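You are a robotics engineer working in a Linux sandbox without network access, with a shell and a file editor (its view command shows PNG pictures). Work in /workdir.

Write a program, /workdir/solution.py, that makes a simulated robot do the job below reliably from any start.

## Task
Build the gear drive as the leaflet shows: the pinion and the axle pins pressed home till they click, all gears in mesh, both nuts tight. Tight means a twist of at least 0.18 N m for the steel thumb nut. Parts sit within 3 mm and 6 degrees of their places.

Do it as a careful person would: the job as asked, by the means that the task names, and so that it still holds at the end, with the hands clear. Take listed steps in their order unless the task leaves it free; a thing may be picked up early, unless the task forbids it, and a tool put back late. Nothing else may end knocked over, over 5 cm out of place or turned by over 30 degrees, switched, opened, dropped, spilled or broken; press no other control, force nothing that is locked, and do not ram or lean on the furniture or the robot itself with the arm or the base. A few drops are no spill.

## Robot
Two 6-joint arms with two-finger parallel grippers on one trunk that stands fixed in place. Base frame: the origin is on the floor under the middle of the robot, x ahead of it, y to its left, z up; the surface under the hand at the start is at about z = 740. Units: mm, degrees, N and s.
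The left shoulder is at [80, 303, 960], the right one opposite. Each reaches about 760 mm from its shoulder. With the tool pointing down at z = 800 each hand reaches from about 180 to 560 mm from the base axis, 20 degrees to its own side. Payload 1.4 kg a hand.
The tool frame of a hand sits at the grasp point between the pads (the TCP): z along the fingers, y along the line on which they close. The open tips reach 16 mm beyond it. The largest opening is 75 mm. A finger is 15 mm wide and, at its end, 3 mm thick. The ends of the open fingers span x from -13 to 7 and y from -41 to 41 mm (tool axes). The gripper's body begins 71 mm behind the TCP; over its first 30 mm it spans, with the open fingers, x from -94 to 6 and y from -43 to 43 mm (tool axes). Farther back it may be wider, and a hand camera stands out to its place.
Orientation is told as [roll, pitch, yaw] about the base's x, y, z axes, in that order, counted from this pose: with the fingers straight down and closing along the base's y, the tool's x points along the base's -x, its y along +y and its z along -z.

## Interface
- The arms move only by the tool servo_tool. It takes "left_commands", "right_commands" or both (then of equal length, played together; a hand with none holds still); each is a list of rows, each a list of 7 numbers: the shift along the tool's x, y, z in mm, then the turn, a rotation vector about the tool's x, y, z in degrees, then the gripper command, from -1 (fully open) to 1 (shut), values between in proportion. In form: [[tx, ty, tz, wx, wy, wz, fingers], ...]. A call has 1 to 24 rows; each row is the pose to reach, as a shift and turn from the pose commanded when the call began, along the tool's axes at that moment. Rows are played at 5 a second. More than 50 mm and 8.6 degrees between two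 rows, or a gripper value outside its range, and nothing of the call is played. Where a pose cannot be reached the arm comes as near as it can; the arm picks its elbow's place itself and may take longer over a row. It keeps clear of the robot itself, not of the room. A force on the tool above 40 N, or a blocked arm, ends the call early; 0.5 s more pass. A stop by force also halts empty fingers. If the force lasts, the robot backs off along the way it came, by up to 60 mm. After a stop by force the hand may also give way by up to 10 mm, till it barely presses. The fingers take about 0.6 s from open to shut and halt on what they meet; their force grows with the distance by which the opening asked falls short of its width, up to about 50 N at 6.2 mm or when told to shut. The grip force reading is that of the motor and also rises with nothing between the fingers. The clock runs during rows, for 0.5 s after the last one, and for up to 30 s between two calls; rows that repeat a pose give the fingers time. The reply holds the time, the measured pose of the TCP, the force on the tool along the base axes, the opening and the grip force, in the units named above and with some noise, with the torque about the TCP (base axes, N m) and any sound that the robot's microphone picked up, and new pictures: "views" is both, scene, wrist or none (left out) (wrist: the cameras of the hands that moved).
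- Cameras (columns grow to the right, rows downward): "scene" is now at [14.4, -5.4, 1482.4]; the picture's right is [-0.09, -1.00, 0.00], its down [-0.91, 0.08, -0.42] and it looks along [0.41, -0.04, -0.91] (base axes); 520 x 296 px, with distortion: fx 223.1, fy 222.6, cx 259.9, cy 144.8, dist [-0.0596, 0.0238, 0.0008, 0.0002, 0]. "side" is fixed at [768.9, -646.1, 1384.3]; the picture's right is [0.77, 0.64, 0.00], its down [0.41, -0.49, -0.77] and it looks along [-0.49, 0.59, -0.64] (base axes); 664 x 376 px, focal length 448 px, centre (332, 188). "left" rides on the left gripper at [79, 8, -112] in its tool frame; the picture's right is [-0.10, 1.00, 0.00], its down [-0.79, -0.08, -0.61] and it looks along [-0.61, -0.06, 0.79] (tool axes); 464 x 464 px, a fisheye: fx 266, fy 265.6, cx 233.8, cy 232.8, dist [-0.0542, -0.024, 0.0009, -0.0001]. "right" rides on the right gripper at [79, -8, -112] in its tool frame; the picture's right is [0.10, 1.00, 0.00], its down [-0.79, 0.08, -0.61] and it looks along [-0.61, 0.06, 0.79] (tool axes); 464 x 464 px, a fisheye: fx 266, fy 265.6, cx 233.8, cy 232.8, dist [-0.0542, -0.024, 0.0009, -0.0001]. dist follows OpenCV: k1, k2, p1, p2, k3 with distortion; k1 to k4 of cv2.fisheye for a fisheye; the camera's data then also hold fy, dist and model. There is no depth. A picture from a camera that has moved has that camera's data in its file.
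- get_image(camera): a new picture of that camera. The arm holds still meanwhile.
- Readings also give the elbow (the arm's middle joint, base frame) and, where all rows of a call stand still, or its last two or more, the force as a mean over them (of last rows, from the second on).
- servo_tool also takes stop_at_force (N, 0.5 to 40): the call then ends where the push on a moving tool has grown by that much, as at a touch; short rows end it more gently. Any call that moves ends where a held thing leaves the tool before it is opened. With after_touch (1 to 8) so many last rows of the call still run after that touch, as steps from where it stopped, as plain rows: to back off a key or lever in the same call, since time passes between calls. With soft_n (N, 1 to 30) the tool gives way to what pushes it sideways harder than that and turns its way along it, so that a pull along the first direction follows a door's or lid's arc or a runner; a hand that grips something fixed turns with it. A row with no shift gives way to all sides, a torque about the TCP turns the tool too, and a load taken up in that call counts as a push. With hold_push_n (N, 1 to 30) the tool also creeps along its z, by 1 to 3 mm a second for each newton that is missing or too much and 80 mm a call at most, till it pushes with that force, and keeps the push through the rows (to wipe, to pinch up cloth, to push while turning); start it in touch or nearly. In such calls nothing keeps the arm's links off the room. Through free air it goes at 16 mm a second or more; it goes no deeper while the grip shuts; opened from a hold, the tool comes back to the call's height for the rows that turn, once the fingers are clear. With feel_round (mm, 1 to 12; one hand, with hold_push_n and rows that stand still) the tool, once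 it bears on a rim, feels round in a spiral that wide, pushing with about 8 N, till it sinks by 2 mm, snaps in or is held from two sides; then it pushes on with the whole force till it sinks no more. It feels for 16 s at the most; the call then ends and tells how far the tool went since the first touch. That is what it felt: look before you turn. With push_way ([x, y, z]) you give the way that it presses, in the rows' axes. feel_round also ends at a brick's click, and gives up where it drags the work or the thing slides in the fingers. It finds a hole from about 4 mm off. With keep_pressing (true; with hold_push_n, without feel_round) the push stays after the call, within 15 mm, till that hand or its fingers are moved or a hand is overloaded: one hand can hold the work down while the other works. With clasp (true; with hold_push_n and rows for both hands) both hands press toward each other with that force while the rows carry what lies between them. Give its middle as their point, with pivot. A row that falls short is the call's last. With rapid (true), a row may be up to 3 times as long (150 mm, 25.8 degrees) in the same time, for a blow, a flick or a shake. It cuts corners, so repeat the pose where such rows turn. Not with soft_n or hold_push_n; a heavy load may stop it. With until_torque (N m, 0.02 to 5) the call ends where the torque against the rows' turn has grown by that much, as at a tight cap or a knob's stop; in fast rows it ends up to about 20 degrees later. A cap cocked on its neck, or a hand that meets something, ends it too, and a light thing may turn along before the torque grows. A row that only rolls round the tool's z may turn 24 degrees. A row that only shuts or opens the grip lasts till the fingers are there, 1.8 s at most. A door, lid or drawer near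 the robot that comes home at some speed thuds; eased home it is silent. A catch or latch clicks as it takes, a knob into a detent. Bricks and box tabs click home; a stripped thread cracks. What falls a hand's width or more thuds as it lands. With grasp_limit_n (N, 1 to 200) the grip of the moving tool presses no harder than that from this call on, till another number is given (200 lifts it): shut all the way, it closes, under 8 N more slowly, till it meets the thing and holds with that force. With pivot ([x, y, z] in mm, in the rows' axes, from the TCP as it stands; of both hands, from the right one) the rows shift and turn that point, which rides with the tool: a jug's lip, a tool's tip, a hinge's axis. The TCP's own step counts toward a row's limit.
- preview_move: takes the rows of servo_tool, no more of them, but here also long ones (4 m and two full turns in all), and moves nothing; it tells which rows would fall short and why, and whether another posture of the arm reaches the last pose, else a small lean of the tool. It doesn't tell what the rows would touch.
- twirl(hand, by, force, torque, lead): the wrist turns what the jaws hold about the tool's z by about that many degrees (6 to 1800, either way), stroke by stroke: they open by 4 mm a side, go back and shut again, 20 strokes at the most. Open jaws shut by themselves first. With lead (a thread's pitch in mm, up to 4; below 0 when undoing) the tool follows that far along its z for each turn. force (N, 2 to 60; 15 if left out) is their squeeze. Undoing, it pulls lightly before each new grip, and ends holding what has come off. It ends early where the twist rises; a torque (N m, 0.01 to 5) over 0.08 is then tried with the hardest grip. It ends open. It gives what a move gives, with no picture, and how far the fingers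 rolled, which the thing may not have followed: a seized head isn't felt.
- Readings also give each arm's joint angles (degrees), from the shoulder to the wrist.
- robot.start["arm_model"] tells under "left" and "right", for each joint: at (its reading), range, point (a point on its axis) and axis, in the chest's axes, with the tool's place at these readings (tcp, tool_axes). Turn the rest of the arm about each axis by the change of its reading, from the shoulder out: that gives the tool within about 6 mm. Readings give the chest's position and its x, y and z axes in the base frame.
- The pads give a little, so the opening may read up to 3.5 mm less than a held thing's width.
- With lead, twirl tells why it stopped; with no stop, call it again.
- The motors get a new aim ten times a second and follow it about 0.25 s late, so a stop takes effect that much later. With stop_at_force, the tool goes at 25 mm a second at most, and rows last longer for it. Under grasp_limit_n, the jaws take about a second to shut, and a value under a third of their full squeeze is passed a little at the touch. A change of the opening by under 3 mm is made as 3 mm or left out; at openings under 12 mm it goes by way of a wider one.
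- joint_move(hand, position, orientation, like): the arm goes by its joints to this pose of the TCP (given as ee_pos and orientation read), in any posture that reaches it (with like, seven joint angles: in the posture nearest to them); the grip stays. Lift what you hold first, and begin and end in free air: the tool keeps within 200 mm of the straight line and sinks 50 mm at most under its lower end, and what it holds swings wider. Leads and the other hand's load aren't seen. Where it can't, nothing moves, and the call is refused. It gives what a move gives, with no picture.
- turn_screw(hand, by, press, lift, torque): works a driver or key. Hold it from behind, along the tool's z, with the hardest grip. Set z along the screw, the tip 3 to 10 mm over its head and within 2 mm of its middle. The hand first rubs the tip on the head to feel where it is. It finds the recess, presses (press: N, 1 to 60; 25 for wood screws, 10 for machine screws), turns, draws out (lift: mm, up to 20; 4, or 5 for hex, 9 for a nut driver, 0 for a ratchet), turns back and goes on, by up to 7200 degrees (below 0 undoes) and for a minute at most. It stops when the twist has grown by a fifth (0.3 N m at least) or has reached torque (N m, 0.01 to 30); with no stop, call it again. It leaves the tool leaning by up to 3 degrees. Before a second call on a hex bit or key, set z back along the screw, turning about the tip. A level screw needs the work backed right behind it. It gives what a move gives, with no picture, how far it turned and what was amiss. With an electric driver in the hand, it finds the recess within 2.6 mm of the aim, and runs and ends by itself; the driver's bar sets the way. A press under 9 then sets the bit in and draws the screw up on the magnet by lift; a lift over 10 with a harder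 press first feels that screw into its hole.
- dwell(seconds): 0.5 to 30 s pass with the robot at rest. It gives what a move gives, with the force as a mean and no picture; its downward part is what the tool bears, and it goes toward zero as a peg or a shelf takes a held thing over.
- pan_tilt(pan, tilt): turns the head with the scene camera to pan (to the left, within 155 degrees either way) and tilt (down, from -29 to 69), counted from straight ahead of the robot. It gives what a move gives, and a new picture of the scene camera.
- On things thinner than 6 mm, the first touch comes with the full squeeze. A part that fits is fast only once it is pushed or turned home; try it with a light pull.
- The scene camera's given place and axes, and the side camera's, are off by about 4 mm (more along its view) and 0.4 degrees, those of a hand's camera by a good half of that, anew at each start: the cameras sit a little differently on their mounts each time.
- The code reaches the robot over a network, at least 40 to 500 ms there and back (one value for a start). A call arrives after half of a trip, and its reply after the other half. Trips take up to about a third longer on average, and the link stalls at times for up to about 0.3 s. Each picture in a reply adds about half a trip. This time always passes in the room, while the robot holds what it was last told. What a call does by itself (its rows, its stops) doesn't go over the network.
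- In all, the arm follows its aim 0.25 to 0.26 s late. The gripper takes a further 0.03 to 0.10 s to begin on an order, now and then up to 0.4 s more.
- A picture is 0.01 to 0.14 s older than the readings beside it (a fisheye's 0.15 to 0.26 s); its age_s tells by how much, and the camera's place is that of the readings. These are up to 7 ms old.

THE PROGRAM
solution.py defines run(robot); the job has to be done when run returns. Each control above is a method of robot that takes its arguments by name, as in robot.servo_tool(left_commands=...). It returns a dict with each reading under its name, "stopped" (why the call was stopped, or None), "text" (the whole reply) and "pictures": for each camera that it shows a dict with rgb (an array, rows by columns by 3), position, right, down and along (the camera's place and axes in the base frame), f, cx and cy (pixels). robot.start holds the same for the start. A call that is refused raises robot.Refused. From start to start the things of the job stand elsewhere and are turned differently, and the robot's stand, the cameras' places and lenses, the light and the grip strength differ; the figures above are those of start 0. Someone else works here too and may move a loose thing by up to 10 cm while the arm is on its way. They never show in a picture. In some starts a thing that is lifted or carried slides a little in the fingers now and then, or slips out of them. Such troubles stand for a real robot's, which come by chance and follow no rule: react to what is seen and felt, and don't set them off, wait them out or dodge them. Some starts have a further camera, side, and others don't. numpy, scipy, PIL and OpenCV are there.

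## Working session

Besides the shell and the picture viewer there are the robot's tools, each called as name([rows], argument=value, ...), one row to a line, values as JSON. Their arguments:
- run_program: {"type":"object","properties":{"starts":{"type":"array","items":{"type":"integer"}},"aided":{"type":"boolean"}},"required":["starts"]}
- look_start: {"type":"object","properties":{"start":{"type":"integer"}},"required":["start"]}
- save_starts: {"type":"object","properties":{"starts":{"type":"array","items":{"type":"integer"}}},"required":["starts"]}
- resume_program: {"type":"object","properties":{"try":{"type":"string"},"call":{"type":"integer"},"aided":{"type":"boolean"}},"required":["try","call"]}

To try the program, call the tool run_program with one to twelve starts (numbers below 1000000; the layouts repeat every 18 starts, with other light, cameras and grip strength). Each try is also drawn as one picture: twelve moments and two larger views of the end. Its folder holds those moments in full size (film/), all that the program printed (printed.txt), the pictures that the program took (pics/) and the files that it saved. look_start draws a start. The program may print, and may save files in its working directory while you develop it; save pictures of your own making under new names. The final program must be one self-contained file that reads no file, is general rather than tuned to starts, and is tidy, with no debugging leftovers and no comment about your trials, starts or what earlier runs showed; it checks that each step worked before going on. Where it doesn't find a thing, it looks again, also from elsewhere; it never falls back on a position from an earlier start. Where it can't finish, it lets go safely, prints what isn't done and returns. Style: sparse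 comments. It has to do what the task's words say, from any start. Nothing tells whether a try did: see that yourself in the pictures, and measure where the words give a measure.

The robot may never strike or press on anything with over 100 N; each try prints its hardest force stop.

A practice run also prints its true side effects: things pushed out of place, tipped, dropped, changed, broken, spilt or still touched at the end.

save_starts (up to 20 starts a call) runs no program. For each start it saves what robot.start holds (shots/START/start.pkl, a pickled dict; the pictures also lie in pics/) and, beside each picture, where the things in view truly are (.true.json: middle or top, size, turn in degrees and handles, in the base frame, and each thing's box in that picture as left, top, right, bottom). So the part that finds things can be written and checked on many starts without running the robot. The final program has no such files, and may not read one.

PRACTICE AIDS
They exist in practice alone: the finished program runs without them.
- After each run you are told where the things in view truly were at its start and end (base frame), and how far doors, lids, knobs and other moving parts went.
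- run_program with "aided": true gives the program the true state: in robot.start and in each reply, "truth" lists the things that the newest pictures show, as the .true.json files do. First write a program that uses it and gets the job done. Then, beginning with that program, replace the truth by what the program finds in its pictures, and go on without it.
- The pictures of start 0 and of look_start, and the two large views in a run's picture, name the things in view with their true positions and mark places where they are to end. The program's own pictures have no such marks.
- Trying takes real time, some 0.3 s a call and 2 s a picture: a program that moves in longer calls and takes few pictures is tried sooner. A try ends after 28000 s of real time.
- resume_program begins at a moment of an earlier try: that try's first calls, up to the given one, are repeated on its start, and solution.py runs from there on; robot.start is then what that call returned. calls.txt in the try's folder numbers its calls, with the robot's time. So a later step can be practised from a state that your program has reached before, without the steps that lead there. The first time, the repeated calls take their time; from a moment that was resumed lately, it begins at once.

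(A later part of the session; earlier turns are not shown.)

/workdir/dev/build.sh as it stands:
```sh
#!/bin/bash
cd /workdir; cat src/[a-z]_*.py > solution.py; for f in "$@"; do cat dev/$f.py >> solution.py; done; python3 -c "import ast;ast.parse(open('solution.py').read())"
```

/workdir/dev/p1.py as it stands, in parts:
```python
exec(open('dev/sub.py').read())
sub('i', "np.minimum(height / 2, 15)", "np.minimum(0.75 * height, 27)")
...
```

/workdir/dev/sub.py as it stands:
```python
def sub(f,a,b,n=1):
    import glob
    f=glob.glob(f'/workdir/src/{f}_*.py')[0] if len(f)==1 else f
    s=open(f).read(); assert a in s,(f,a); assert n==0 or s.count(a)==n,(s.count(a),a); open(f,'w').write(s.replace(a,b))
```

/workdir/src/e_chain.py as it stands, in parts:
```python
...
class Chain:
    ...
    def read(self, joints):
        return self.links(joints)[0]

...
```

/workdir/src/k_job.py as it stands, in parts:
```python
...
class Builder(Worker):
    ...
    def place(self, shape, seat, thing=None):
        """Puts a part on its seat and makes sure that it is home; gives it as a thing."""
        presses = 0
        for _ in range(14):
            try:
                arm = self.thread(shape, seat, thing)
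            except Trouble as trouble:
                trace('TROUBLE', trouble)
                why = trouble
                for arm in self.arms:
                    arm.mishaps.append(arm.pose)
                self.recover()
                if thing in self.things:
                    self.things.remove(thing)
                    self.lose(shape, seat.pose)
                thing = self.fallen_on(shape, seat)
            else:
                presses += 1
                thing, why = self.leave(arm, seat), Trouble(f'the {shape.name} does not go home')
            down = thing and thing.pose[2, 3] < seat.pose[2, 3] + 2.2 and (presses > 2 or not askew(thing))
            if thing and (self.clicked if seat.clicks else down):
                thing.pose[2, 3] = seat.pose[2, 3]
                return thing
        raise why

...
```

```bash
cd /workdir && cat src/e_chain.py src/f_arm.py src/g_room.py
```

```text
# ---------------------------------------------------------------- kinematics

# Spread of what the motors do not know: the plate's pose, each joint's offset and
# its sag under load, the hand's seat, and each joint's play.
ERRORS = np.array([9, 9, 9, 0.8, 0.8, 1] + [0.8, 0.8, 0.8, 2.5, 2.5, 2.5] + [0.01, 0.05, 0.15, 0.3, 0.3, 0.01]
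                  + [1.2, 1.2, 2, 0.3, 0.3, 0.01] + [0.07] * 6)
SAG = slice(12, 18)
PLAY = slice(24, 30)
WIDE_PLAY = np.diag([0] * 24 + [0.7] * 6) ** 2
LINK_WEIGHTS = np.array([0, 12, 9, 4.5, 4, 5]) / 1000


class Chain:
    """The six joints of an arm, and what has been learnt of their errors."""

    def __init__(self, model, chest):
        self.turning = [i for i, (low, high) in enumerate(model['range']) if high > low]
        self.zero, self.limits, points, axes = (np.array(model[key], float)[self.turning]
                                                for key in ('at', 'range', 'point', 'axis'))
        self.points, self.axes = points + chest, unit(axes)
        hand_turn = Rotation.from_matrix(np.array(model['tool_axes']).T).as_rotvec(degrees=True)
        self.hand = frame(np.array(model['tcp']) + chest, hand_turn)
        self.screws = np.zeros((6, 4, 4))
        self.screws[:, :3, :3] = np.cross(self.axes[:, None], np.eye(3)).swapaxes(1, 2)
        self.screws[:, :3, 3] = np.cross(self.points, self.axes)
        self.squares = self.screws @ self.screws
        self.stand = self.base = np.eye(4)
        self.errors = np.zeros(len(ERRORS))
        self.errors[SAG] = 0, 0.06, 0, 0.5, 0.4, 0
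        self.cov = np.diag(ERRORS ** 2)
        self.last_seen = self.zero

    def links(self, joints):
        """The hand's pose as the motors read it, with each joint's point and axis."""
        angles = np.radians(joints - self.zero)[..., None, None]
        poses = np.eye(4) + np.sin(angles) * self.screws + (1 - np.cos(angles)) * self.squares
        for i in range(1, 6):
            poses[..., i, :, :] = poses[..., i - 1, :, :] @ poses[..., i, :, :]
        turns = poses[..., :3, :3]
        return (poses[..., 5, :, :] @ self.hand,
                (turns @ self.points[..., None])[..., 0] + poses[..., :3, 3],
                (turns @ self.axes[..., None])[..., 0])

    def read(self, joints):
        return self.links(joints)[0]

    def loads(self, joints):
        """The torque of the arm's own weight about each joint, in N m."""
        hand, points, axes = self.links(joints)
        middles = (points + np.concatenate([points[..., 1:, :], hand[..., None, :3, 3]], -2)) / 2
        beyond = np.triu(np.ones((6, 6))) * LINK_WEIGHTS
        moments = beyond @ middles - beyond.sum(1)[:, None] * points
        return (np.cross(UP, moments) * axes).sum(-1)

    def pose(self, joints, errors=None):
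        """The hand's true pose over the plate."""
        errors = self.errors if errors is None else errors
        true = joints + errors[..., 6:12] + errors[..., SAG] * self.loads(joints) + errors[..., PLAY]
        return twist(errors[..., :6]) @ self.stand @ self.read(true) @ twist(errors[..., 18:24])

    def jacobian(self, joints, true=True):
        """Shift (mm) and turn (degrees) of the hand for a degree of each joint."""
        hand, points, axes = self.links(joints)
        shifts = np.radians(np.cross(axes, hand[..., None, :3, 3] - points))
        turn = self.stand[:3, :3] if true else np.eye(3)
        return np.concatenate([shifts @ turn.T, axes @ turn.T], -1).swapaxes(-1, -2)

    def solve(self, goal, joints, true=True):
        """Joints that bring the hand to goal, and whether they do."""
        batch, goal = goal.shape[:-2], goal.reshape(-1, 4, 4)
        joints = np.broadcast_to(joints, batch + (6,)).reshape(-1, 6).astype(float)
        weights = np.array([1, 1, 1, 4, 4, 4.0])
        low, high = self.limits.T
        misses, going = np.full(len(goal), np.inf), np.arange(len(goal))
        for turn in range(25):
            if not len(going):
                break
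            pose = self.pose(joints[going]) if true else self.read(joints[going])
            miss = untwist(goal[going] @ inverse(pose))
            miss[:, :3] = goal[going, :3, 3] - pose[:, :3, 3]
            miss *= weights
            gaining = (norm(miss) > 0.02) & ((norm(miss) < 0.9 * misses[going]) | (turn < 5))
            misses[going] = norm(miss)
            going, miss = going[gaining], miss[gaining]
            slopes = self.jacobian(joints[going], true) * weights[:, None]
            across = slopes.swapaxes(-1, -2)
            step = np.linalg.solve(across @ slopes + 0.01 * np.eye(6), across @ miss[..., None])[..., 0]
            step *= np.minimum(1, 20 / (abs(step).max(-1, keepdims=True) + 1e-9))
            joints[going] = np.clip(joints[going] + step, np.maximum(low, [-180, -180, 15, -180, -180, -180]), high)
        return joints.reshape(batch + (6,)), misses.reshape(batch) < 0.2

    def reach(self, goal):
        """Like solve from any posture, and with room left in every joint."""
        local = inverse(self.stand) @ goal
        way = local[..., :2, 3] - self.points[0, :2]
        azimuth = np.degrees(np.arctan2(way[..., 1], way[..., 0]))
        roll = wrapped(azimuth - hand_yaw(local))
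        mirror = self.axes[0, 2]
        seed = np.stack(np.broadcast_arrays(mirror * azimuth, 30, 95, 30, 90, mirror * np.clip(roll, -110, 110)), -1)
        joints, solved = self.solve(goal, seed)
        return joints, solved & self.roomy(joints)

    def roomy(self, joints):
        low, high = self.limits.T
        return ((joints > low + 6) & (joints < high - 6)).all(-1) & (abs(joints[..., 2] - 93) < 60)

    def loosen(self, joints):
        """Forgets the play of the joints that have moved since the last look; the plate may have shifted, too."""
        kept = np.ones(len(ERRORS))
        kept[PLAY] = 0.95 * np.exp(-abs(joints - self.last_seen) / 15)
        self.errors = self.errors * kept
        self.cov = self.cov * np.outer(kept, kept) + np.diag((1 - kept ** 2) * ERRORS ** 2)
        self.cov[[0, 1, 5], [0, 1, 5]] += np.array([0.15, 0.15, 0.04]) ** 2
        self.last_seen = joints

    def doubt(self, joints, mount):
        """How the errors move the camera, and the covariance of its pose."""
        nudges = np.vstack([np.zeros(len(ERRORS)), 1e-3 * np.eye(len(ERRORS))])
        cameras = self.pose(joints, self.errors + nudges) @ mount
        slopes = untwist(inverse(cameras[0]) @ cameras[1:]).T / 1e-3
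        return slopes, slopes @ self.cov @ slopes.T + np.diag([0.1] * 3 + [0.03] * 3) ** 2

    def learn(self, joints, mount, shift, cov):
        """Takes in where a picture shows the camera to be."""
        slopes, before = self.doubt(joints, mount)
        gain = self.cov @ slopes.T @ np.linalg.inv(before)
        self.errors = self.errors + gain @ shift
        self.cov = self.cov - gain @ (before - cov) @ gain.T


# ---------------------------------------------------------------- moving an arm

RUN_UP = np.array([0.7, 1.0, 1.0, 1.3, 1.3, 1.3])
STIFFNESS = np.radians([80, 80, 80, 15, 10, 10])
FRICTION_PER_LOAD = np.array([0, 0.1, 0, 0, 0, 0])
WIND_UP = np.array([0.09, 0.06, 0.02, 0.10, 0.16, 0.17])


class Arm:
    """Moves a hand by its joints, allowing for their friction."""

    def __init__(self, robot, side):
        self.robot, self.side = robot, side
        self.chain = Chain(robot.start['arm_model'][side], np.array(robot.start['chest position']))
        self.heard = ''
        self.take(robot.start)
        self.grip = -1.0
        self.lags = np.array([[-0.55, -0.55, -0.55, -0.7, -0.85, -0.7], [0.55, 0.4, 0.5, 0.9, 0.85, 0.7]])
        self.mount = inverse(self.chain.read(self.joints)) @ View(robot.start['pictures'][side]).pose
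        self.mount_cov = np.diag([2, 2, 2.5, 0.2, 0.2, 0.2]) ** 2
        self.held = None
        self.mishaps = []

    @property
    def pose(self):
        return self.chain.pose(self.joints)

    def take(self, reply, aim=None):
        """Reads a reply. The links trail the motors by a part of what the motors trail their aim."""
        def value(name):
            return np.array(reply[f'{self.side}_{name}'], float)

        turn = Rotation.from_euler('xyz', value('orientation'), degrees=True).as_rotvec(degrees=True)
        reading = frame(value('ee_pos'), turn) @ FINGERS_DOWN
        self.motors = self.chain.solve(reading, value('joint angles')[self.chain.turning], true=False)[0]
        self.aim = self.motors if aim is None else np.array(aim, float)
        self.joints = self.motors - WIND_UP * (self.aim - self.motors)
        self.joints[0] -= 0.14 * np.tanh((self.aim - self.motors)[0] / 0.2)
        self.opening = float(value('opening'))
        force = value('mean force' if f'{self.side}_mean force' in reply else 'ft_force')
        self.force = self.chain.stand[:3, :3] @ force
        self.torque = self.chain.stand[:3, :3] @ value('torque')
        self.reply = reply
        self.heard += str(reply.get('heard', ''))

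    def jump(self, joints):
        """A move by the joints, after which the commanded pose is known again."""
        pose = self.chain.read(joints)
        like = np.zeros(7)
        like[self.chain.turning] = joints
        angles = Rotation.from_matrix((pose @ FINGERS_DOWN)[:3, :3]).as_euler('xyz', degrees=True)
        with suppress(self.robot.Refused):
            self.take(self.robot.joint_move(hand=self.side, position=pose[:3, 3].tolist(),
                                            orientation=angles.tolist(), like=like.tolist()), joints)

    def play(self, commands, opening=None, hold=2, **options):
        """Commands these joints, a row each; long steps are divided."""
        if opening is not None:
            self.grip = float(np.clip(1 - opening / 37.5, -1, 1))
        low, high = self.chain.limits.T
        path = [self.aim]
        for goal in np.clip(np.reshape(commands, (-1, 6)), low + 0.5, high - 0.5):
            poses = self.chain.read(np.linspace(path[-1], goal, 9))
            steps = 8 * untwist(inverse(poses[:-1]) @ poses[1:])
            count = int(np.r_[norm(steps[:, :3]) / 42, norm(steps[:, 3:]) / 7.5, abs(goal - path[-1]) / 9].max()) + 1
            path += list(np.linspace(path[-1], goal, count + 1)[1:])
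        path = path[1:] + [path[-1]] * hold
        end = self.chain.pose(path[-1])
        for part in np.array_split(path, -(-len(path) // 24)):
            rows = untwist(inverse(self.chain.read(self.aim)) @ self.chain.read(part))
            commands = {f'{self.side}_commands': np.c_[rows, np.full(len(rows), self.grip)].tolist()}
            try:
                self.take(self.robot.servo_tool(**commands, **options), part[-1])
            except self.robot.Refused as refusal:
                raise Trouble(f'a move of the {self.side} arm was refused: {refusal}') from refusal
            remarks = [key for key in self.reply if 'out of reach' in key]
            if self.reply['stopped'] or remarks:
                why = self.reply['stopped'] or remarks[0]
                self.mishaps.append(end)
                self.take(self.reply)
                self.jump(self.motors)
                raise Trouble(f'the {self.side} arm was stopped: {why}')

    def lag(self, joints, ways):
        """How far the aims must lead the joints to keep them moving these ways."""
        return (np.where(ways > 0, self.lags[1], self.lags[0])
                + ways * FRICTION_PER_LOAD * abs(self.chain.loads(joints)))

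    def follow(self, path, learn=False, **options):
        """Leads each joint along the path by its lag; a joint that is to rest is led by less."""
        path = np.reshape(path, (-1, 6))
        steps = np.diff(np.vstack([self.joints, path]), axis=0)
        idle = abs(path - self.joints).max(0) < 0.2
        ways, commands = np.where(self.aim > self.joints, 1, -1), []
        for joints, step in zip(path, steps):
            ways = np.where(idle | (abs(step) < 0.01), ways, np.sign(step))
            lag = self.lag(joints, ways)
            commands.append(np.where(idle, self.joints + 0.55 * lag, joints + lag))
        self.play(commands, **options)
        if learn:
            for i in np.flatnonzero(~idle):
                self.lags[int(ways[i] > 0), i] += 0.5 * np.clip(path[-1, i] - self.joints[i], -0.5, 0.5)

    def rest(self, **options):
        self.follow([self.joints], **options)

    def straight(self, goal, pace):
        """Joints along a straight line to a pose, slower toward its end."""
        start = self.pose
        shift = goal[:3, 3] - start[:3, 3]
        turn = untwist(goal @ inverse(start))[3:]
        length = max(norm(shift), 4 * norm(turn), 1)
        left = [0.0]
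        while left[-1] < length:
            left.append(left[-1] + min(pace, 1.2 + 0.3 * left[-1]))
        shares = 1 - np.array(left[-2::-1]) / left[-1]
        poses = frame(turn=np.outer(shares, turn)) @ start
        poses[:, :3, 3] = start[:3, 3] + np.outer(shares, shift)
        path, solved = self.chain.solve(poses, self.joints)
        if not solved.all():
            raise Trouble(f'the {self.side} arm cannot follow a straight line there')
        return path

    def glide(self, goal, pace=8, **options):
        self.follow(self.straight(goal, pace), **options)

    def sinking(self, joints):
        """How the joints turn while the hand sinks by a millimetre."""
        return np.linalg.solve(self.chain.jacobian(joints), [0, 0, -1, 0, 0, 0])

    def run_up(self, joints):
        """A short, slow path to these joints that loads them the way a descent will."""
        sink = self.sinking(joints)
        ways = np.where(abs(sink) > 0.015, np.sign(sink), np.where(self.aim > self.joints, 1, -1))
        back = ways * np.maximum(RUN_UP, 8 * abs(sink))
        return joints - np.outer([1, *np.linspace(1, 0, 8)], back)

    def joints_for(self, goal):
        joints, solved = self.chain.solve(goal, self.joints)
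        if not solved:
            raise Trouble(f'the {self.side} arm does not reach there')
        return joints

    def miss(self, goal):
        """How far the held part's foot, or else the pads, are from where they should be."""
        points = moved(self.held.pose, self.held.shape.feet) if self.held else [PAD]
        misses = moved(goal, points) - moved(self.pose, points)
        return misses[norm(misses[:, :2]).argmax()]

    def settle(self, goal, tolerance, **options):
        """Runs up to a pose till the hand is within tolerance of it sideways."""
        for attempt in range(4):
            self.follow(self.run_up(self.joints_for(goal)), learn=True, hold=1, **options)
            if norm(self.miss(goal)[:2]) < tolerance * (1 + attempt / 3):
                break

    def press(self, goal, force):
        """Aims each joint beyond the pose by as much as a push straight down takes of it."""
        joints = self.joints_for(goal)
        jacobian = self.chain.jacobian(joints)
        push = -force * UP
        torques = (push @ np.degrees(jacobian[:3]) + np.cross(goal[:3, :3] @ PAD, push) @ jacobian[3:]) / 1000
        lead = self.lag(joints, np.sign(torques)) * np.minimum(1, abs(torques) / 0.3)
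        self.play(np.linspace(self.aim, joints + lead + torques / STIFFNESS * (1 + WIND_UP), 5)[1:], hold=3)

    def misgiving(self, poses):
        """How like each pose is to those in which something has gone wrong."""
        likeness = np.zeros(len(poses))
        for pose in self.mishaps:
            turn = norm(untwist(inverse(pose) @ poses)[:, 3:])
            likeness += np.exp(-(norm(poses[:, :2, 3] - pose[:2, 3]) / 70) ** 2 - (turn / 20) ** 2)
        return likeness

    def view(self):
        """The hand camera's picture. It is older than the readings, so it counts only if the arm was at rest."""
        for _ in range(0 if self.side in self.reply.get('pictures', {}) else 4):
            before = self.pose
            self.play([self.aim], hold=0, views='wrist')
            if norm(untwist(inverse(before) @ self.pose) * (1, 1, 1, 3, 3, 3)) < 1.2:
                break
        view = View(self.reply['pictures'][self.side])
        self.chain.loosen(self.joints)
        view.pose, view.mount, view.opening = self.pose @ self.mount, self.mount, self.opening
        view.on_robot = inverse(self.chain.base) @ view.pose
        if self.held:
            view.held = [(self.held.pose, self.held.shape.cylinders)]
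        view.balance(MAT)
        return view

    def fit_mount(self, view):
        """Finds the camera's place on the hand from the open fingers."""
        view.mount = None
        edges = finger_edges(self.opening)
        starts = np.pad(grid(*3 * [(0, -2, 2)]), ((0, 0), (0, 3))) * np.sqrt(np.diag(self.mount_cov))
        found = max((fit(view, lambda eye, coarse: edges, lambda values: inverse(self.mount @ twist(values)),
                         self.mount_cov, start, reach=8) for start in starts), key=lambda found: found.share)
        if found.share > 0.5:
            self.mount, self.mount_cov = self.mount @ twist(found.values), found.cov
        view.pose, view.mount = self.pose @ self.mount, self.mount
        return found.share > 0.5


# ---------------------------------------------------------------- keeping clear

def box_points(low, high, gap):
    axes = [np.linspace(a, b, int(np.ceil((b - a) / gap)) + 1) for a, b in zip(low, high)]
    points = grid(*axes)
    return points[((points == low) | (points == high)).any(1)]


@cache
def hand_points(opening):
    """Points on the fingers, the gripper's body, the camera and the wrist."""
    points = [box_points((-94, -43, -66), (6, 43, -66), 7.2), box_points((-94, -43, -101), (6, 43, -80), 21.5),
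              box_points((70, -20, -136), (101, 20, -105), 11),
              box_points((-80, -36, -240), (-8, 36, -120), 36), box_points((0, -10, -126), (70, 10, -116), 20)]
    for depth in np.r_[0:60:5, 59, 62, 66, 76]:
        back, inner, outer = finger_back(depth), opening / 2, opening / 2 + finger_thickness(depth)
        ring = grid(np.linspace(back, 7, int((7 - back) / (5 + depth / 10)) + 2),
                    np.linspace(inner, outer, 2 + depth // 25))
        ring = ring[np.isin(ring[:, 0], (back, 7)) | np.isin(ring[:, 1], (inner, outer))]
        ring = np.c_[ring, np.full(len(ring), 16 - depth)]
        points += [ring, ring * (1, -1, 1)]
    return np.vstack(points)


def box_gap(points, low, high):
    outside = np.maximum(low - points, points - high)
    return norm(np.maximum(outside, 0)) + np.minimum(outside.max(-1), 0)


def cylinder_gap(points, cylinders):
    x, y, radius, foot, top = np.asarray(cylinders, float).T
    side = np.hypot(points[..., :1] - x, points[..., 1:2] - y) - radius
    end = np.maximum(foot - points[..., 2:], points[..., 2:] - top)
    return (np.hypot(np.maximum(side, 0), np.maximum(end, 0)) + np.minimum(np.maximum(side, end), 0)).min(-1)


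def room_gap(points, robot):
    """Room between points and the plate with its cleats, the leaflet, the robot's plinth and its arms' feet."""
    x, y, z = np.moveaxis(points, -1, 0)
    leaflet = np.maximum(0.86 * (245 - y) + 0.51 * z, abs(x) - 215)
    ring = np.maximum(abs(np.hypot(x - RING, y) - 28) - 2.8, z - RING_TOP)
    in_robot = moved(inverse(robot), points)
    plate = [box_gap(points, (-a, -b, -5), (a, b, DECK)) for a, b in ((131, 46), (83, 57), (145, 32))]
    return np.minimum.reduce([*plate, ring, leaflet - 10, box_gap(in_robot, *PLINTH),
                              cylinder_gap(in_robot, [(60, side, 70, 857, 1020) for side in (-300, 300)])])


def over_plate(place):
    return abs(place[0]) <= 133 and abs(place[1]) <= 48


def extent(shape):
    x, y, radius, _, top = np.asarray(shape.cylinders, float).T
    return np.hypot(np.hypot(x, y) + radius, top).max()


def surface(cylinders):
    return np.vstack([(x, y, z) + radius * radial(np.arange(0, 360, 30))
                      for x, y, radius, foot, top in cylinders for z in (foot, top)])
```

```bash
cd /workdir && cat src/a_geometry.py src/b_edges.py src/c_view.py; cat dev/sum.sh dev/lg.sh dev/x6.py dev/wrap.py
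```

```text
"""Builds the gear drive of the leaflet.

All places are in the frame of the base plate: x along it toward the red dot,
y away from the robot, z up from the mat. Lengths are in mm, joints in degrees.
"""
from contextlib import suppress
from copy import copy
from dataclasses import dataclass, replace
from functools import cache, cached_property, partial
from itertools import product

import cv2
import numpy as np
from scipy.optimize import differential_evolution
from scipy.spatial.transform import Rotation

UP = np.array([0.0, 0.0, 1.0])
FINGERS_DOWN = np.diag([-1.0, 1.0, -1.0, 1.0])
PAD = np.array([0.0, 0.0, 9.0])
FINGERTIPS = [(-7, 0, 16), (7, 0, 16)]
PLINTH = np.array([(-80, -410, 786), (162, 410, 857.0)])


class Trouble(Exception):
    """A step did not work."""


# ---------------------------------------------------------------- geometry

def frame(at=(0, 0, 0), turn=(0, 0, 0)):
    """Poses from places and rotation vectors in degrees, one or many."""
    at, turn = np.broadcast_arrays(np.array(at, float), np.array(turn, float))
    pose = np.tile(np.eye(4), at.shape[:-1] + (1, 1))
    turns = Rotation.from_rotvec(np.radians(turn).reshape(-1, 3)).as_matrix()
    pose[..., :3, :3] = turns.reshape(at.shape + (3,))
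    pose[..., :3, 3] = at
    return pose


def twist(six):
    six = np.asarray(six, float)
    return frame(six[..., :3], six[..., 3:6])


def untwist(pose):
    turn = Rotation.from_matrix(pose[..., :3, :3].reshape(-1, 3, 3)).as_rotvec(degrees=True)
    return np.concatenate([pose[..., :3, 3], turn.reshape(pose.shape[:-2] + (3,))], -1)


def spin(degrees):
    return frame(turn=np.multiply.outer(degrees, UP))


def inverse(pose):
    return np.linalg.inv(pose)


def moved(pose, points):
    points = np.asarray(points, float)
    if pose.ndim == 2:
        return points @ pose[:3, :3].T + pose[:3, 3]
    return points @ pose[..., :3, :3].swapaxes(-1, -2) + pose[..., None, :3, 3]


def norm(vectors):
    return np.linalg.norm(vectors, axis=-1)


def unit(vectors):
    vectors = np.asarray(vectors, float)
    return vectors / (norm(vectors)[..., None] + 1e-12)


def radial(degrees):
    angle = np.radians(degrees)
    return np.stack([np.cos(angle), np.sin(angle), 0 * angle], -1)


def heading(pose):
    return np.degrees(np.arctan2(pose[..., 1, 0], pose[..., 0, 0]))


def lean(pose):
    return np.degrees(np.arccos(np.clip(pose[..., 2, 2], -1, 1)))


def wrapped(degrees, period=360):
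    return (degrees + period / 2) % period - period / 2


def hand_pose(at, yaw, tilt):
    """The hand with its camera behind it, looking toward yaw, and its fingers swung ahead by tilt."""
    return frame(at) @ spin(yaw) @ frame(turn=np.multiply.outer(tilt, (0, -1, 0))) @ FINGERS_DOWN


def hand_yaw(pose):
    return np.degrees(np.arctan2(-pose[..., 0, 1], pose[..., 1, 1]))


def raised(pose, height):
    return frame(np.multiply.outer(height, UP)) @ pose


def grid(*axes):
    return np.stack(np.meshgrid(*axes, indexing='ij'), -1).reshape(-1, len(axes)).astype(float)


def blocked(points, eye, cylinders):
    """Which points are hidden from the eye by upright cylinders (x, y, radius, foot, top)."""
    if not len(cylinders):
        return np.zeros(len(points), bool)
    x, y, radius, foot, top = np.asarray(cylinders, float).T
    ray = eye - points
    rise = np.where(abs(ray[:, 2:]) < 1e-6, 1e-6, ray[:, 2:])
    a, b = (foot + 0.1 - points[:, 2:]) / rise, (top - 0.1 - points[:, 2:]) / rise
    enter, leave = np.maximum(np.minimum(a, b), 0), np.minimum(np.maximum(a, b), 1)
    off, way = points[:, None, :2] - np.c_[x, y], ray[:, None, :2]
    nearest = np.clip(-(off * way).sum(2) / ((way * way).sum(2) + 1e-9), enter, leave)
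    return ((leave > enter) & (norm(off + nearest[..., None] * way) < radius - 0.1)).any(1)


def behind_plinth(points, eye):
    """Which points of the robot's frame are hidden from the eye by the slab that carries the arms."""
    ends = (PLINTH[:, None] + (7, 0, 0) - eye) / (points - eye + 1e-9)
    enter, leave = ends.min(0).max(-1), ends.max(0).min(-1)
    return (enter < leave) & (enter < 1) & (leave > 0)


# ---------------------------------------------------------------- edge models
# An edge point is a row of 12: place, tangent, outward way, and the colour step
# from outside to inside (zero where any step will do).

ANY = (0, 0, 0)
LIGHT = (0.45, 0.45, 0.45)
DARK = (-0.45, -0.45, -0.45)
PALE = (0, 1, 0)
GREY = (-1.3, -0.3, 1.8)
RED = (0.6, -0.9, 0)
YELLOW = (0.2, 0.6, -1)
ORANGE = (0.9, -0.3, -0.8)
BLUE = (-0.8, 0, 0.8)
WOOD = (1.2, 0, -0.8)
TEAL = (-1.2, 0.4, 0.4)


def edge_rows(places, tangents, outward, step):
    places = np.asarray(places, float)
    return np.hstack([np.broadcast_to(np.asarray(a, float), places.shape)
                      for a in (places, tangents, outward, step)])


def arc(centre, radius, step=ANY, first=0, last=360, gap=1.2):
    count = max(5, int(radius * np.radians(last - first) / gap))
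    out = radial(first + (np.arange(count) + 0.5) * (last - first) / count)
    return edge_rows(np.array(centre) + radius * out, np.cross(UP, out), out, step)


def line(a, b, outward, step=ANY, gap=2.0):
    a, b = np.array(a, float), np.array(b, float)
    count = max(1, int(norm(b - a) / gap))
    return edge_rows(a + np.outer((np.arange(count) + 0.5) / count, b - a), unit(b - a), outward, step)


def outline(corners, height, step=ANY, gap=2.0):
    """The edges along corners that run counterclockwise."""
    corners = np.c_[corners, np.full(len(corners), height)]
    ways = np.diff(corners, axis=0)
    counts = np.maximum(norm(ways) // gap, 1).astype(int)
    side = np.repeat(np.arange(len(ways)), counts)
    shares = (np.arange(len(side)) - (np.cumsum(counts) - counts)[side] + 0.5) / counts[side]
    tangents = unit(ways)[side]
    return edge_rows(corners[side] + shares[:, None] * ways[side], tangents, np.cross(tangents, UP), step)


def facing(edges, eye):
    return ((eye - edges[:, :3]) * edges[:, 6:9]).sum(1) > 0


def top_rim(edges, eye, crease=LIGHT):
    """A top's outline: where its wall shows, it is only a crease."""
    edges[facing(edges, eye), 9:] = crease
    return edges


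def flanks(centre, radius, foot, top, eye, step):
    way = eye[:2] - centre
    half = np.degrees(np.arccos(min(1, radius / norm(way))))
    middle = np.degrees(np.arctan2(way[1], way[0]))
    return np.vstack([line(np.r_[centre, foot] + radius * out, np.r_[centre, top] + radius * out, out, step, 1.2)
                      for out in radial(middle + np.array([-half, half]))])


def drum(centre, radius, foot, top, eye, step, crease=LIGHT):
    low = arc((*centre, foot), radius, step)
    return np.vstack([top_rim(arc((*centre, top), radius, step), eye, crease), low[facing(low, eye)],
                      flanks(centre, radius, foot, top, eye, step)])


def cog(teeth, radius, foot, top, eye, step):
    """A toothed wheel; ten teeth have a tooth on the x axis, more have a gap there."""
    profile = [(radius - 3.6, -2.0, 0), (radius, -0.6, 0), (radius, 0.6, 0), (radius - 3.6, 2.0, 0)]
    corners = moved(spin((np.arange(teeth + 1) + 0.5 * (teeth > 10)) * 360 / teeth), profile).reshape(-1, 3)
    rim = outline(corners[:4 * teeth + 1, :2], top, step)
    low = rim - np.r_[(top - foot) * UP, np.zeros(9)]
    toward = (unit(low[:, :2]) * unit(eye[:2] - low[:, :2])).sum(1) > 0.5
    return np.vstack([top_rim(rim, eye), low[toward & facing(low, eye) & (norm(low[:, :2]) > radius - 1)]])


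# ---------------------------------------------------------------- pictures

MAT_COLOUR = np.array([140, 121, 98], np.float32)


def finger_thickness(depth):
    return np.interp(depth, (0, 27, 60, 76), (2.9, 7.9, 22.1, 31))


def finger_back(depth):
    return np.interp(depth, (0, 36, 47, 58, 66), (-7.2, -36.4, -47, -64, -92))


def finger_edges(opening):
    rows = []
    for s in (-1, 1):
        front = [(6.5, s * (opening / 2 + finger_thickness(d)), 16 - d) for d in (3, 27, 55)]
        back = [(-7.2 - 0.81 * d, s * (opening / 2 + 0.06 + 0.034 * d), 16 - d) for d in (4, 55)]
        rows += [line(a, b, (0, s, 0), DARK) for a, b in zip(front, front[1:])]
        rows += [line(*back, (0, -s, 0), DARK, 3),
                 line((4, s * opening / 2, 16), (-5, s * opening / 2, 16), (0, -s, 0), DARK, 1.2),
                 line((6.5, s * (opening / 2 + 1), 16), (6.5, s * (opening / 2 + 2), 16), UP, DARK, 0.3)]
    return np.vstack(rows)


def in_gripper(points, opening, margin):
    x, y, z = np.moveaxis(points, -1, 0)
    depth = np.clip(16 - z, 0, 60)
    side = abs(y) - opening / 2
    finger = ((z < 16 + margin) & (x < 7 + margin) & (x > finger_back(depth) - margin)
              & (side > -margin) & (side < finger_thickness(depth) + margin))
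    return finger | ((z < -58) & (x < 10) & (abs(y) < 60))


def sample(image, pixels):
    flat = pixels.reshape(-1, 2).astype(np.float32)
    padded = np.pad(flat, ((0, 1024 - len(flat) % 1024), (0, 0))).reshape(-1, 1024, 2)
    values = cv2.remap(image, padded, None, cv2.INTER_LINEAR, borderMode=cv2.BORDER_REPLICATE)
    return values.reshape(-1, *image.shape[2:])[:len(flat)].reshape(pixels.shape[:-1] + image.shape[2:])


class View:
    """A picture with its lens, its pose and what the hand hides in it."""

    def __init__(self, picture):
        self.rgb = picture['rgb'].astype(np.float32)
        self.size = np.array(self.rgb.shape[1::-1])
        self.focal = np.array([picture['f'], picture.get('fy', picture['f'])])
        self.centre = np.array([picture['cx'], picture['cy']])
        self.fisheye = picture.get('model') == 'fisheye'
        self.dist = np.array(picture.get('dist', np.zeros(5)), float)
        axes = np.array([picture['right'], picture['down'], picture['along']], float).T
        self.pose = frame(picture['position'], Rotation.from_matrix(axes).as_rotvec(degrees=True))
        self.on_robot = self.pose
        self.mount = None
        self.opening = 75.0
        self.held = []
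        self.blurs = {}

    @cached_property
    def clear(self):
        """A picture that is 1 wherever the hand hides nothing, for a fisheye."""
        bent = (grid(*(np.arange(1.5, size, 4) for size in self.size)) - self.centre) / self.focal
        angles = np.linspace(0, 1.2, 60)
        radii = (self.pixels(radial(90 - np.degrees(angles))[:, [0, 2, 1]]) - self.centre)[:, 0] / self.focal[0]
        angles = np.interp(norm(bent), radii, angles)[:, None]
        seen = self.shows(300 * np.hstack([np.sin(angles) * unit(bent), np.cos(angles)]), 3)
        return cv2.resize(cv2.erode(np.float32(seen).reshape(self.size // 4).T, None), tuple(self.size))

    def pixels(self, points):
        """Pixels of points given in the camera's frame."""
        x, y, z = np.moveaxis(points, -1, 0)
        k = self.dist
        if self.fisheye:
            r = np.hypot(x, y) + 1e-9
            angle = np.minimum(np.arctan2(r, z), 1.3)
            s = angle * angle
            scale = angle * (1 + s * (k[0] + s * (k[1] + s * (k[2] + s * k[3])))) / r
            return np.stack([x * scale, y * scale], -1) * self.focal + self.centre
        x, y = x / np.maximum(z, 1e-3), y / np.maximum(z, 1e-3)
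        s = np.minimum(x * x + y * y, 4)
        scale = 1 + s * (k[0] + s * (k[1] + s * k[4]))
        bent = [x * scale + 2 * k[2] * x * y + k[3] * (s + 2 * x * x),
                y * scale + 2 * k[3] * x * y + k[2] * (s + 2 * y * y)]
        return np.stack(bent, -1) * self.focal + self.centre

    def shows(self, points, margin=1.5):
        """Which points of the camera's frame are in the picture and not behind the robot."""
        pixels = self.pixels(points)
        seen = ((pixels > 4) & (pixels < self.size - 5)).all(-1) & (points[..., 2] > 0)
        if self.fisheye:
            seen &= norm(pixels - self.centre) < 0.92 * self.focal[0]
        if self.mount is None:
            return seen
        near = points[seen]
        steps = np.minimum(np.arange(50, 190, 2.5), norm(near)[:, None] - 2)
        rays = moved(self.mount, unit(near)[:, None] * steps[..., None])
        free = ~in_gripper(rays, self.opening, margin).any(1)
        free &= ~behind_plinth(moved(self.on_robot, near), self.on_robot[:3, 3])
        for pose, cylinders in self.held:
            to_part = inverse(pose) @ self.mount
            free &= ~blocked(moved(to_part, near), to_part[:3, 3], cylinders)
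        seen[seen] = free
        return seen

    def blurred(self, sigma):
        if sigma not in self.blurs:
            self.blurs[sigma] = cv2.GaussianBlur(self.rgb, (0, 0), sigma)
        return self.blurs[sigma]

    def likeness(self, tint):
        """How well each pixel has this tint; a third number lets dark pixels count as well."""
        logs = np.log((self.blurred(0.7) + 8) / (MAT_COLOUR + 8))
        tints = logs[..., ::2] - logs[..., 1:2]
        tints /= np.maximum(1, 2 * norm(tints))[..., None]
        like = np.exp(-4 * (norm(tints - tint[:2]) / norm(tint[:2])) ** 2)
        if len(tint) > 2:
            like = np.maximum(0.7 * like * (logs[..., 1] < 0.2), np.clip((tint[2] - logs[..., 1]) / 0.4, 0, 1))
        return np.float32(like)

    def balance(self, mat_points):
        """Scales the colours so that the mat looks the same in every picture."""
        points = moved(inverse(self.pose), mat_points)
        colours = sample(self.blurred(1.0), self.pixels(points[self.shows(points, 5)])) + 1
        if len(colours) >= 20:
            green = colours[:, 1:2]
            self.rgb = self.rgb * (MAT_COLOUR / np.median(colours / green, 0) / np.median(green)).astype(np.float32)
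            self.blurs = {}


def probe(view, pixels, normals, steps, reach, span):
    """How far along each normal the best colour step lies, and how strong it is."""
    pace = max(0.5, span / 2)
    half = int(round(span / pace))
    count = int(np.ceil(reach / pace)) + 1 + half
    offsets = np.arange(-count, count + 1) * pace
    places = pixels[:, None] + offsets[:, None] * normals[:, None]
    profile = sample(view.blurred(max(0.8, span / 2)), places)
    change = profile[:, :-2 * half] - profile[:, 2 * half:]
    offsets = offsets[half + 1:-half - 1]
    score = np.where(steps.any(1)[:, None], (change * steps[:, None]).sum(2), 0.7 * norm(change))
    before, here, after = score[:, :-2], score[:, 1:-1], score[:, 2:]
    peaks = np.where((here >= before) & (here > after), np.maximum(here, 0), 0)
    best = np.argmax(np.sqrt(peaks) * np.exp(-0.5 * (offsets / reach) ** 2), 1)
    before, here, after = (a[np.arange(len(best)), best] for a in (before, peaks, after))
    between = np.clip(0.5 * (before - after) / np.minimum(before - 2 * here + after, -1e-6), -0.5, 0.5)
    return offsets[best] + pace * between, here


@dataclass
class Fit:
    pose: np.ndarray
    values: np.ndarray
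    cov: np.ndarray
    edges: np.ndarray
    support: np.ndarray

    @property
    def hits(self):
        return self.support > 0

    @property
    def share(self):
        return self.hits.sum() / max(len(self.hits), 12)


def fit(view, model, place, cov, start=None, reach=None, margin=1.5):
    """Moves a model till its edges lie on the picture's.

    place(values) is the model's pose in the camera's frame; the values are
    expected near zero with covariance cov. One more unknown, the width that
    blur adds to every shape, is fitted along with them.
    """
    count = len(cov)
    values = np.r_[np.zeros(count) if start is None else start, 0.0]
    prior = np.diag(np.r_[np.zeros(count), 0.2 ** -2])
    prior[:count, :count] = np.linalg.inv(cov)
    nudges = np.vstack([np.zeros(count), 1e-3 * np.eye(count)])
    if reach is None:
        pose = place(values[:count])
        points = model(inverse(pose)[:3, 3], True)[:, :3]
        tried = view.pixels(moved(place(values[:count] + np.vstack([nudges[0], np.linalg.cholesky(cov).T])), points))
        reach = np.clip(2 * np.median(norm(norm(tried[1:] - tried[0]).T)), 3, 35) if len(points) else 3
    for reach in [*np.geomspace(reach, 2, 2 + int(2.2 * np.log(reach / 2))), 2]:
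        pose = place(values[:count])
        edges = model(inverse(pose)[:3, 3], reach > 5)
        edges = edges[view.shows(moved(pose, edges[:, :3]), margin)]
        if len(edges) < 6:
            return Fit(place(nudges[0]), nudges[0], cov, edges, np.zeros(len(edges)))
        pixels, along, out = (view.pixels(moved(pose, edges[:, :3] + 0.1 * way))
                              for way in (0, edges[:, 3:6], edges[:, 6:9]))
        normals = unit(along - pixels)[:, ::-1] * (-1, 1)
        normals *= np.where(((out - pixels) * normals).sum(1) < 0, -1, 1)[:, None]
        shift, strength = probe(view, pixels, normals, edges[:, 9:], reach, np.clip(reach / 4, 1, 4))
        goal = (pixels * normals).sum(1) + shift
        trust = np.where(strength > 4, np.minimum(strength / 20, 1), 0)
        for scale in (0.7 * reach, 0.4 * reach, max(0.25 * reach, 0.5)):
            tried = (view.pixels(moved(place(values[:count] + nudges), edges[:, :3])) * normals).sum(2)
            miss = tried[0] + values[count] - goal
            slopes = np.c_[(tried[1:] - tried[0]).T / 1e-3, np.ones(len(miss))]
            weight = trust / (1 + (miss / scale) ** 2) ** 2 / (2 * scale) ** 2
            precision = slopes.T @ (slopes * weight[:, None]) + prior
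            values = values - np.linalg.solve(precision, slopes.T @ (weight * miss) + prior @ values)
    values, cov = values[:count], np.linalg.inv(precision)[:count, :count]
    return Fit(place(values), values, cov, edges, trust * (abs(miss) < 0.8))
#!/bin/bash
# sum.sh RUN : clicks, troubles, slides and nut twists of each try
for d in /workdir/runs/$1_start*; do f=$d/log.txt
echo "== $(basename $d) snaps $(grep -c 'heard: .*snap' $f) other sounds: $(grep 'heard: ' $f | grep -v snap | sed 's/  */ /g' | tr '\n' ';' | cut -c1-150) $(grep '^rss' $f)"
awk '/^STEP/{s=$2" "$3" "$4} /WIDE|TROUBLE|slid|felt|set down|stray|Traceback/{print "   "s":"$0} / insert [3-9]| insert 1[0-9]| grip [3-9]/{print "   "s":"$0}' $f | sed 's/array//g; s/  */ /g' | cut -c1-${2:-130}
awk '/^STEP thumb/{if(l)print l; l=""} / wind /{l="   twist "$4" idle "$5} END{print l}' $f | tr '\n' ' '; echo
done
#!/bin/bash
# log without the fit lines: lg.sh 032_start4 [width]
f=/workdir/runs/$1/log.txt; [ -f $f ] || f=$(ls /workdir/runs/$1*/log.txt | head -1)
grep -v '^     fit' $f | grep -v '^\[(' | grep -v 'stops so far' | sed 's/array//g; s/  */ /g' | cut -c1-${2:-150}
def run(robot):
    robot = Spy(robot); b = Builder(robot); name = 'prepare'
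    try:
        b.prepare(); note([(t.shape.name, t.pose[:2, 3].round().tolist()) for t in b.things])
        for k, (name, step) in enumerate(b.steps()):
            note('STEP', name, robot.t, robot.n); save(b, f'state{k}'); step()
        b.recover()
    except Trouble as e: print(name, e); note(traceback.format_exc())
    finally:
        import resource; note('rss', resource.getrusage(resource.RUSAGE_SELF).ru_maxrss // 1024); dump(b)


# ---- dev wrapper
import pickle, time, traceback
np.set_printoptions(suppress=True, precision=2, linewidth=190)
CALLS, VIEWS, FITS, DROP, DROP_W = [], [], [], [], [0]
import builtins
_log = open('log.txt', 'w')
def note(*a): builtins.print(*a, file=_log, flush=True)
def print(*a): note(*a); builtins.print(*a)
class Spy:
    def __init__(s, robot): s.robot = robot; s.start = robot.start; s.Refused = robot.Refused; s.n = 0; s.t = 0
    def __getattr__(s, name):
        if name.startswith('__') or name == 'robot': raise AttributeError(name)
        def f(**kw):
            key = [k for k in kw if k.endswith('_commands')]
            if DROP and name == 'servo_tool' and len(kw[key[0]]) > 8 and kw[key[0]][0][6] == 1:
                rows = np.array(kw[key[0]]); k = int(DROP.pop() * len(rows)); rows = rows[:k + 2]; rows[k:, 6] = 0 if DROP_W[0] < 30 else -1
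                s.robot.servo_tool(**{key[0]: rows.tolist()}); s.n += 1; CALLS.append(CALLS[-1])
                r = dict(s.robot.servo_tool(**{key[0]: [[0] * 6 + [1]] * 4}), stopped='practice drop')
            else: r = getattr(s.robot, name)(**kw)
            s.n += 1; s.t = r.get('time_s', s.t)
            CALLS.append((s.n, name, kw, {k: v for k, v in r.items() if k not in ('pictures', 'text')}))
            for k, v in r.items():
                if k not in s.start and 'mean force' not in k and 'joints allow' not in k and k != 'truth' and 'stops so far' not in k: note(f'   [{s.n}] {k}: {v}')
            return r
        return f
    def __getstate__(s): return {'n': s.n, 't': s.t}
    def __setstate__(s, d): s.__dict__.update(d)
_view = Arm.view
def view_(arm):
    v = _view(arm); v.n = len(VIEWS)
    VIEWS.append(dict(side=arm.side, joints=arm.joints.copy(), aim=arm.aim.copy(), opening=arm.opening, pic=arm.reply['pictures'][arm.side], prior=v.pose.copy(), view=v, call=arm.robot.n, cov=arm.chain.doubt(arm.joints, arm.mount)[1], truth=arm.reply.get('truth')))
    if len(VIEWS) > 3: shrink(VIEWS[-4])
    return v
def shrink(d):
    v = d.pop('view', None)
    if v is None: return
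    d.update(pose=v.pose, mount=v.mount, held=v.held, gain=v.rgb.mean((0, 1)) / d['pic']['rgb'].mean((0, 1)))
    _bin.write(np.ascontiguousarray(d['pic']['rgb'], np.uint8).tobytes()); _bin.flush(); d['pic'] = dict(d['pic'], rgb=None)
_bin = open('views.bin', 'wb')
Arm.view = view_
_fit = fit
def fit(view, model, place, cov, *a, **kw):
    import sys
    f = _fit(view, model, place, cov, *a, **kw); M = place(f.values); who = sys._getframe(1)
    name = getattr(getattr(who.f_locals.get('thing'), 'shape', None), 'name', '')
    FITS.append(dict(n=getattr(view, 'n', -1), who=who.f_code.co_name, name=name, px=np.float16(view.pixels(moved(M, f.edges[:, :3]))), hits=f.hits, M=M, values=f.values, cov=f.cov, prior=cov))
    note(f'     fit v{FITS[-1]["n"]} {who.f_code.co_name} {name} {f.hits.sum()}/{len(f.hits)} {f.values} sd {np.sqrt(np.diag(f.cov))}')
    return f
def dump(bench=None):
    for d in VIEWS: shrink(d)
    arms = {a.side: dict(a.chain.__dict__, mount=a.mount, lags=a.lags) for a in bench.arms} if bench else None
    pickle.dump(dict(calls=CALLS, views=VIEWS, fits=FITS, arms=arms), open('log.pkl', 'wb'))
def trace(*a): note('  ', f"[{len(CALLS)}]", *[np.round(x, 2) if isinstance(x, (float, np.floating)) else x for x in a])
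def save(b, name='state'):
    pickle.dump(dict(n=b.robot.n, things=[((PARTS + [HOLDER, STAND, RESTS]).index(t.shape), t.pose, t.fixed, t.lost, t.astray) for t in b.things], wanted=b.wanted, driver=getattr(b, 'driver', b.plate).pose,
        arms=[dict(chain=a.chain.__dict__, **{k: getattr(a, k) for k in ('mount', 'mount_cov', 'lags', 'aim', 'grip')}) for a in b.arms]), open(name + '.pkl', 'wb'))
def restore(robot, D):
    S = PARTS + [HOLDER, STAND, RESTS]
    robot.start = dict(robot.start, pictures={s: dict(rgb=np.zeros((4, 4, 3)), f=1, cx=0, cy=0, right=(1, 0, 0), down=(0, 1, 0), along=(0, 0, 1), position=(0, 0, 0)) for s in ('left', 'right')})
    b = Builder(robot)
    b.things = [Thing(S[n], *r) for n, *r in D['things']]; b.wanted = D['wanted']; b.driver = Thing(None, D['driver'])
    for a, d in zip(b.arms, D['arms']):
        a.chain.__dict__.update(d.pop('chain')); a.__dict__.update(d); a.take(robot.start, a.aim)
    return b
```

```bash
cd /workdir && python3 - <<'E'
exec(open('dev/sub.py').read())
sub('k', "for _ in range(14):\n            try:\n                arm = self.thread", "for _ in range(20):\n            try:\n                arm = self.thread")
E
grep -n "range(20)" src/k_job.py; dev/build.sh wrap x6; df -h /workdir | tail -1; du -sh runs; ls runs | tail -30
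```

```text
154:        for _ in range(20):
/dev/vda        252G   19G   64G  23% /
17G	runs
043_start111
043_start112
043_start113
043_start114
043_start115
044_start116
044_start117
044_start118
044_start119
044_start120
044_start121
044_start122
044_start123
045_start117
045_start120
045_start122
046_start124
046_start125
046_start126
046_start127
046_start128
046_start129
047_start138
047_start140
047_start141
047_start142
047_start143
047_start144
047_start145
047_start147
```

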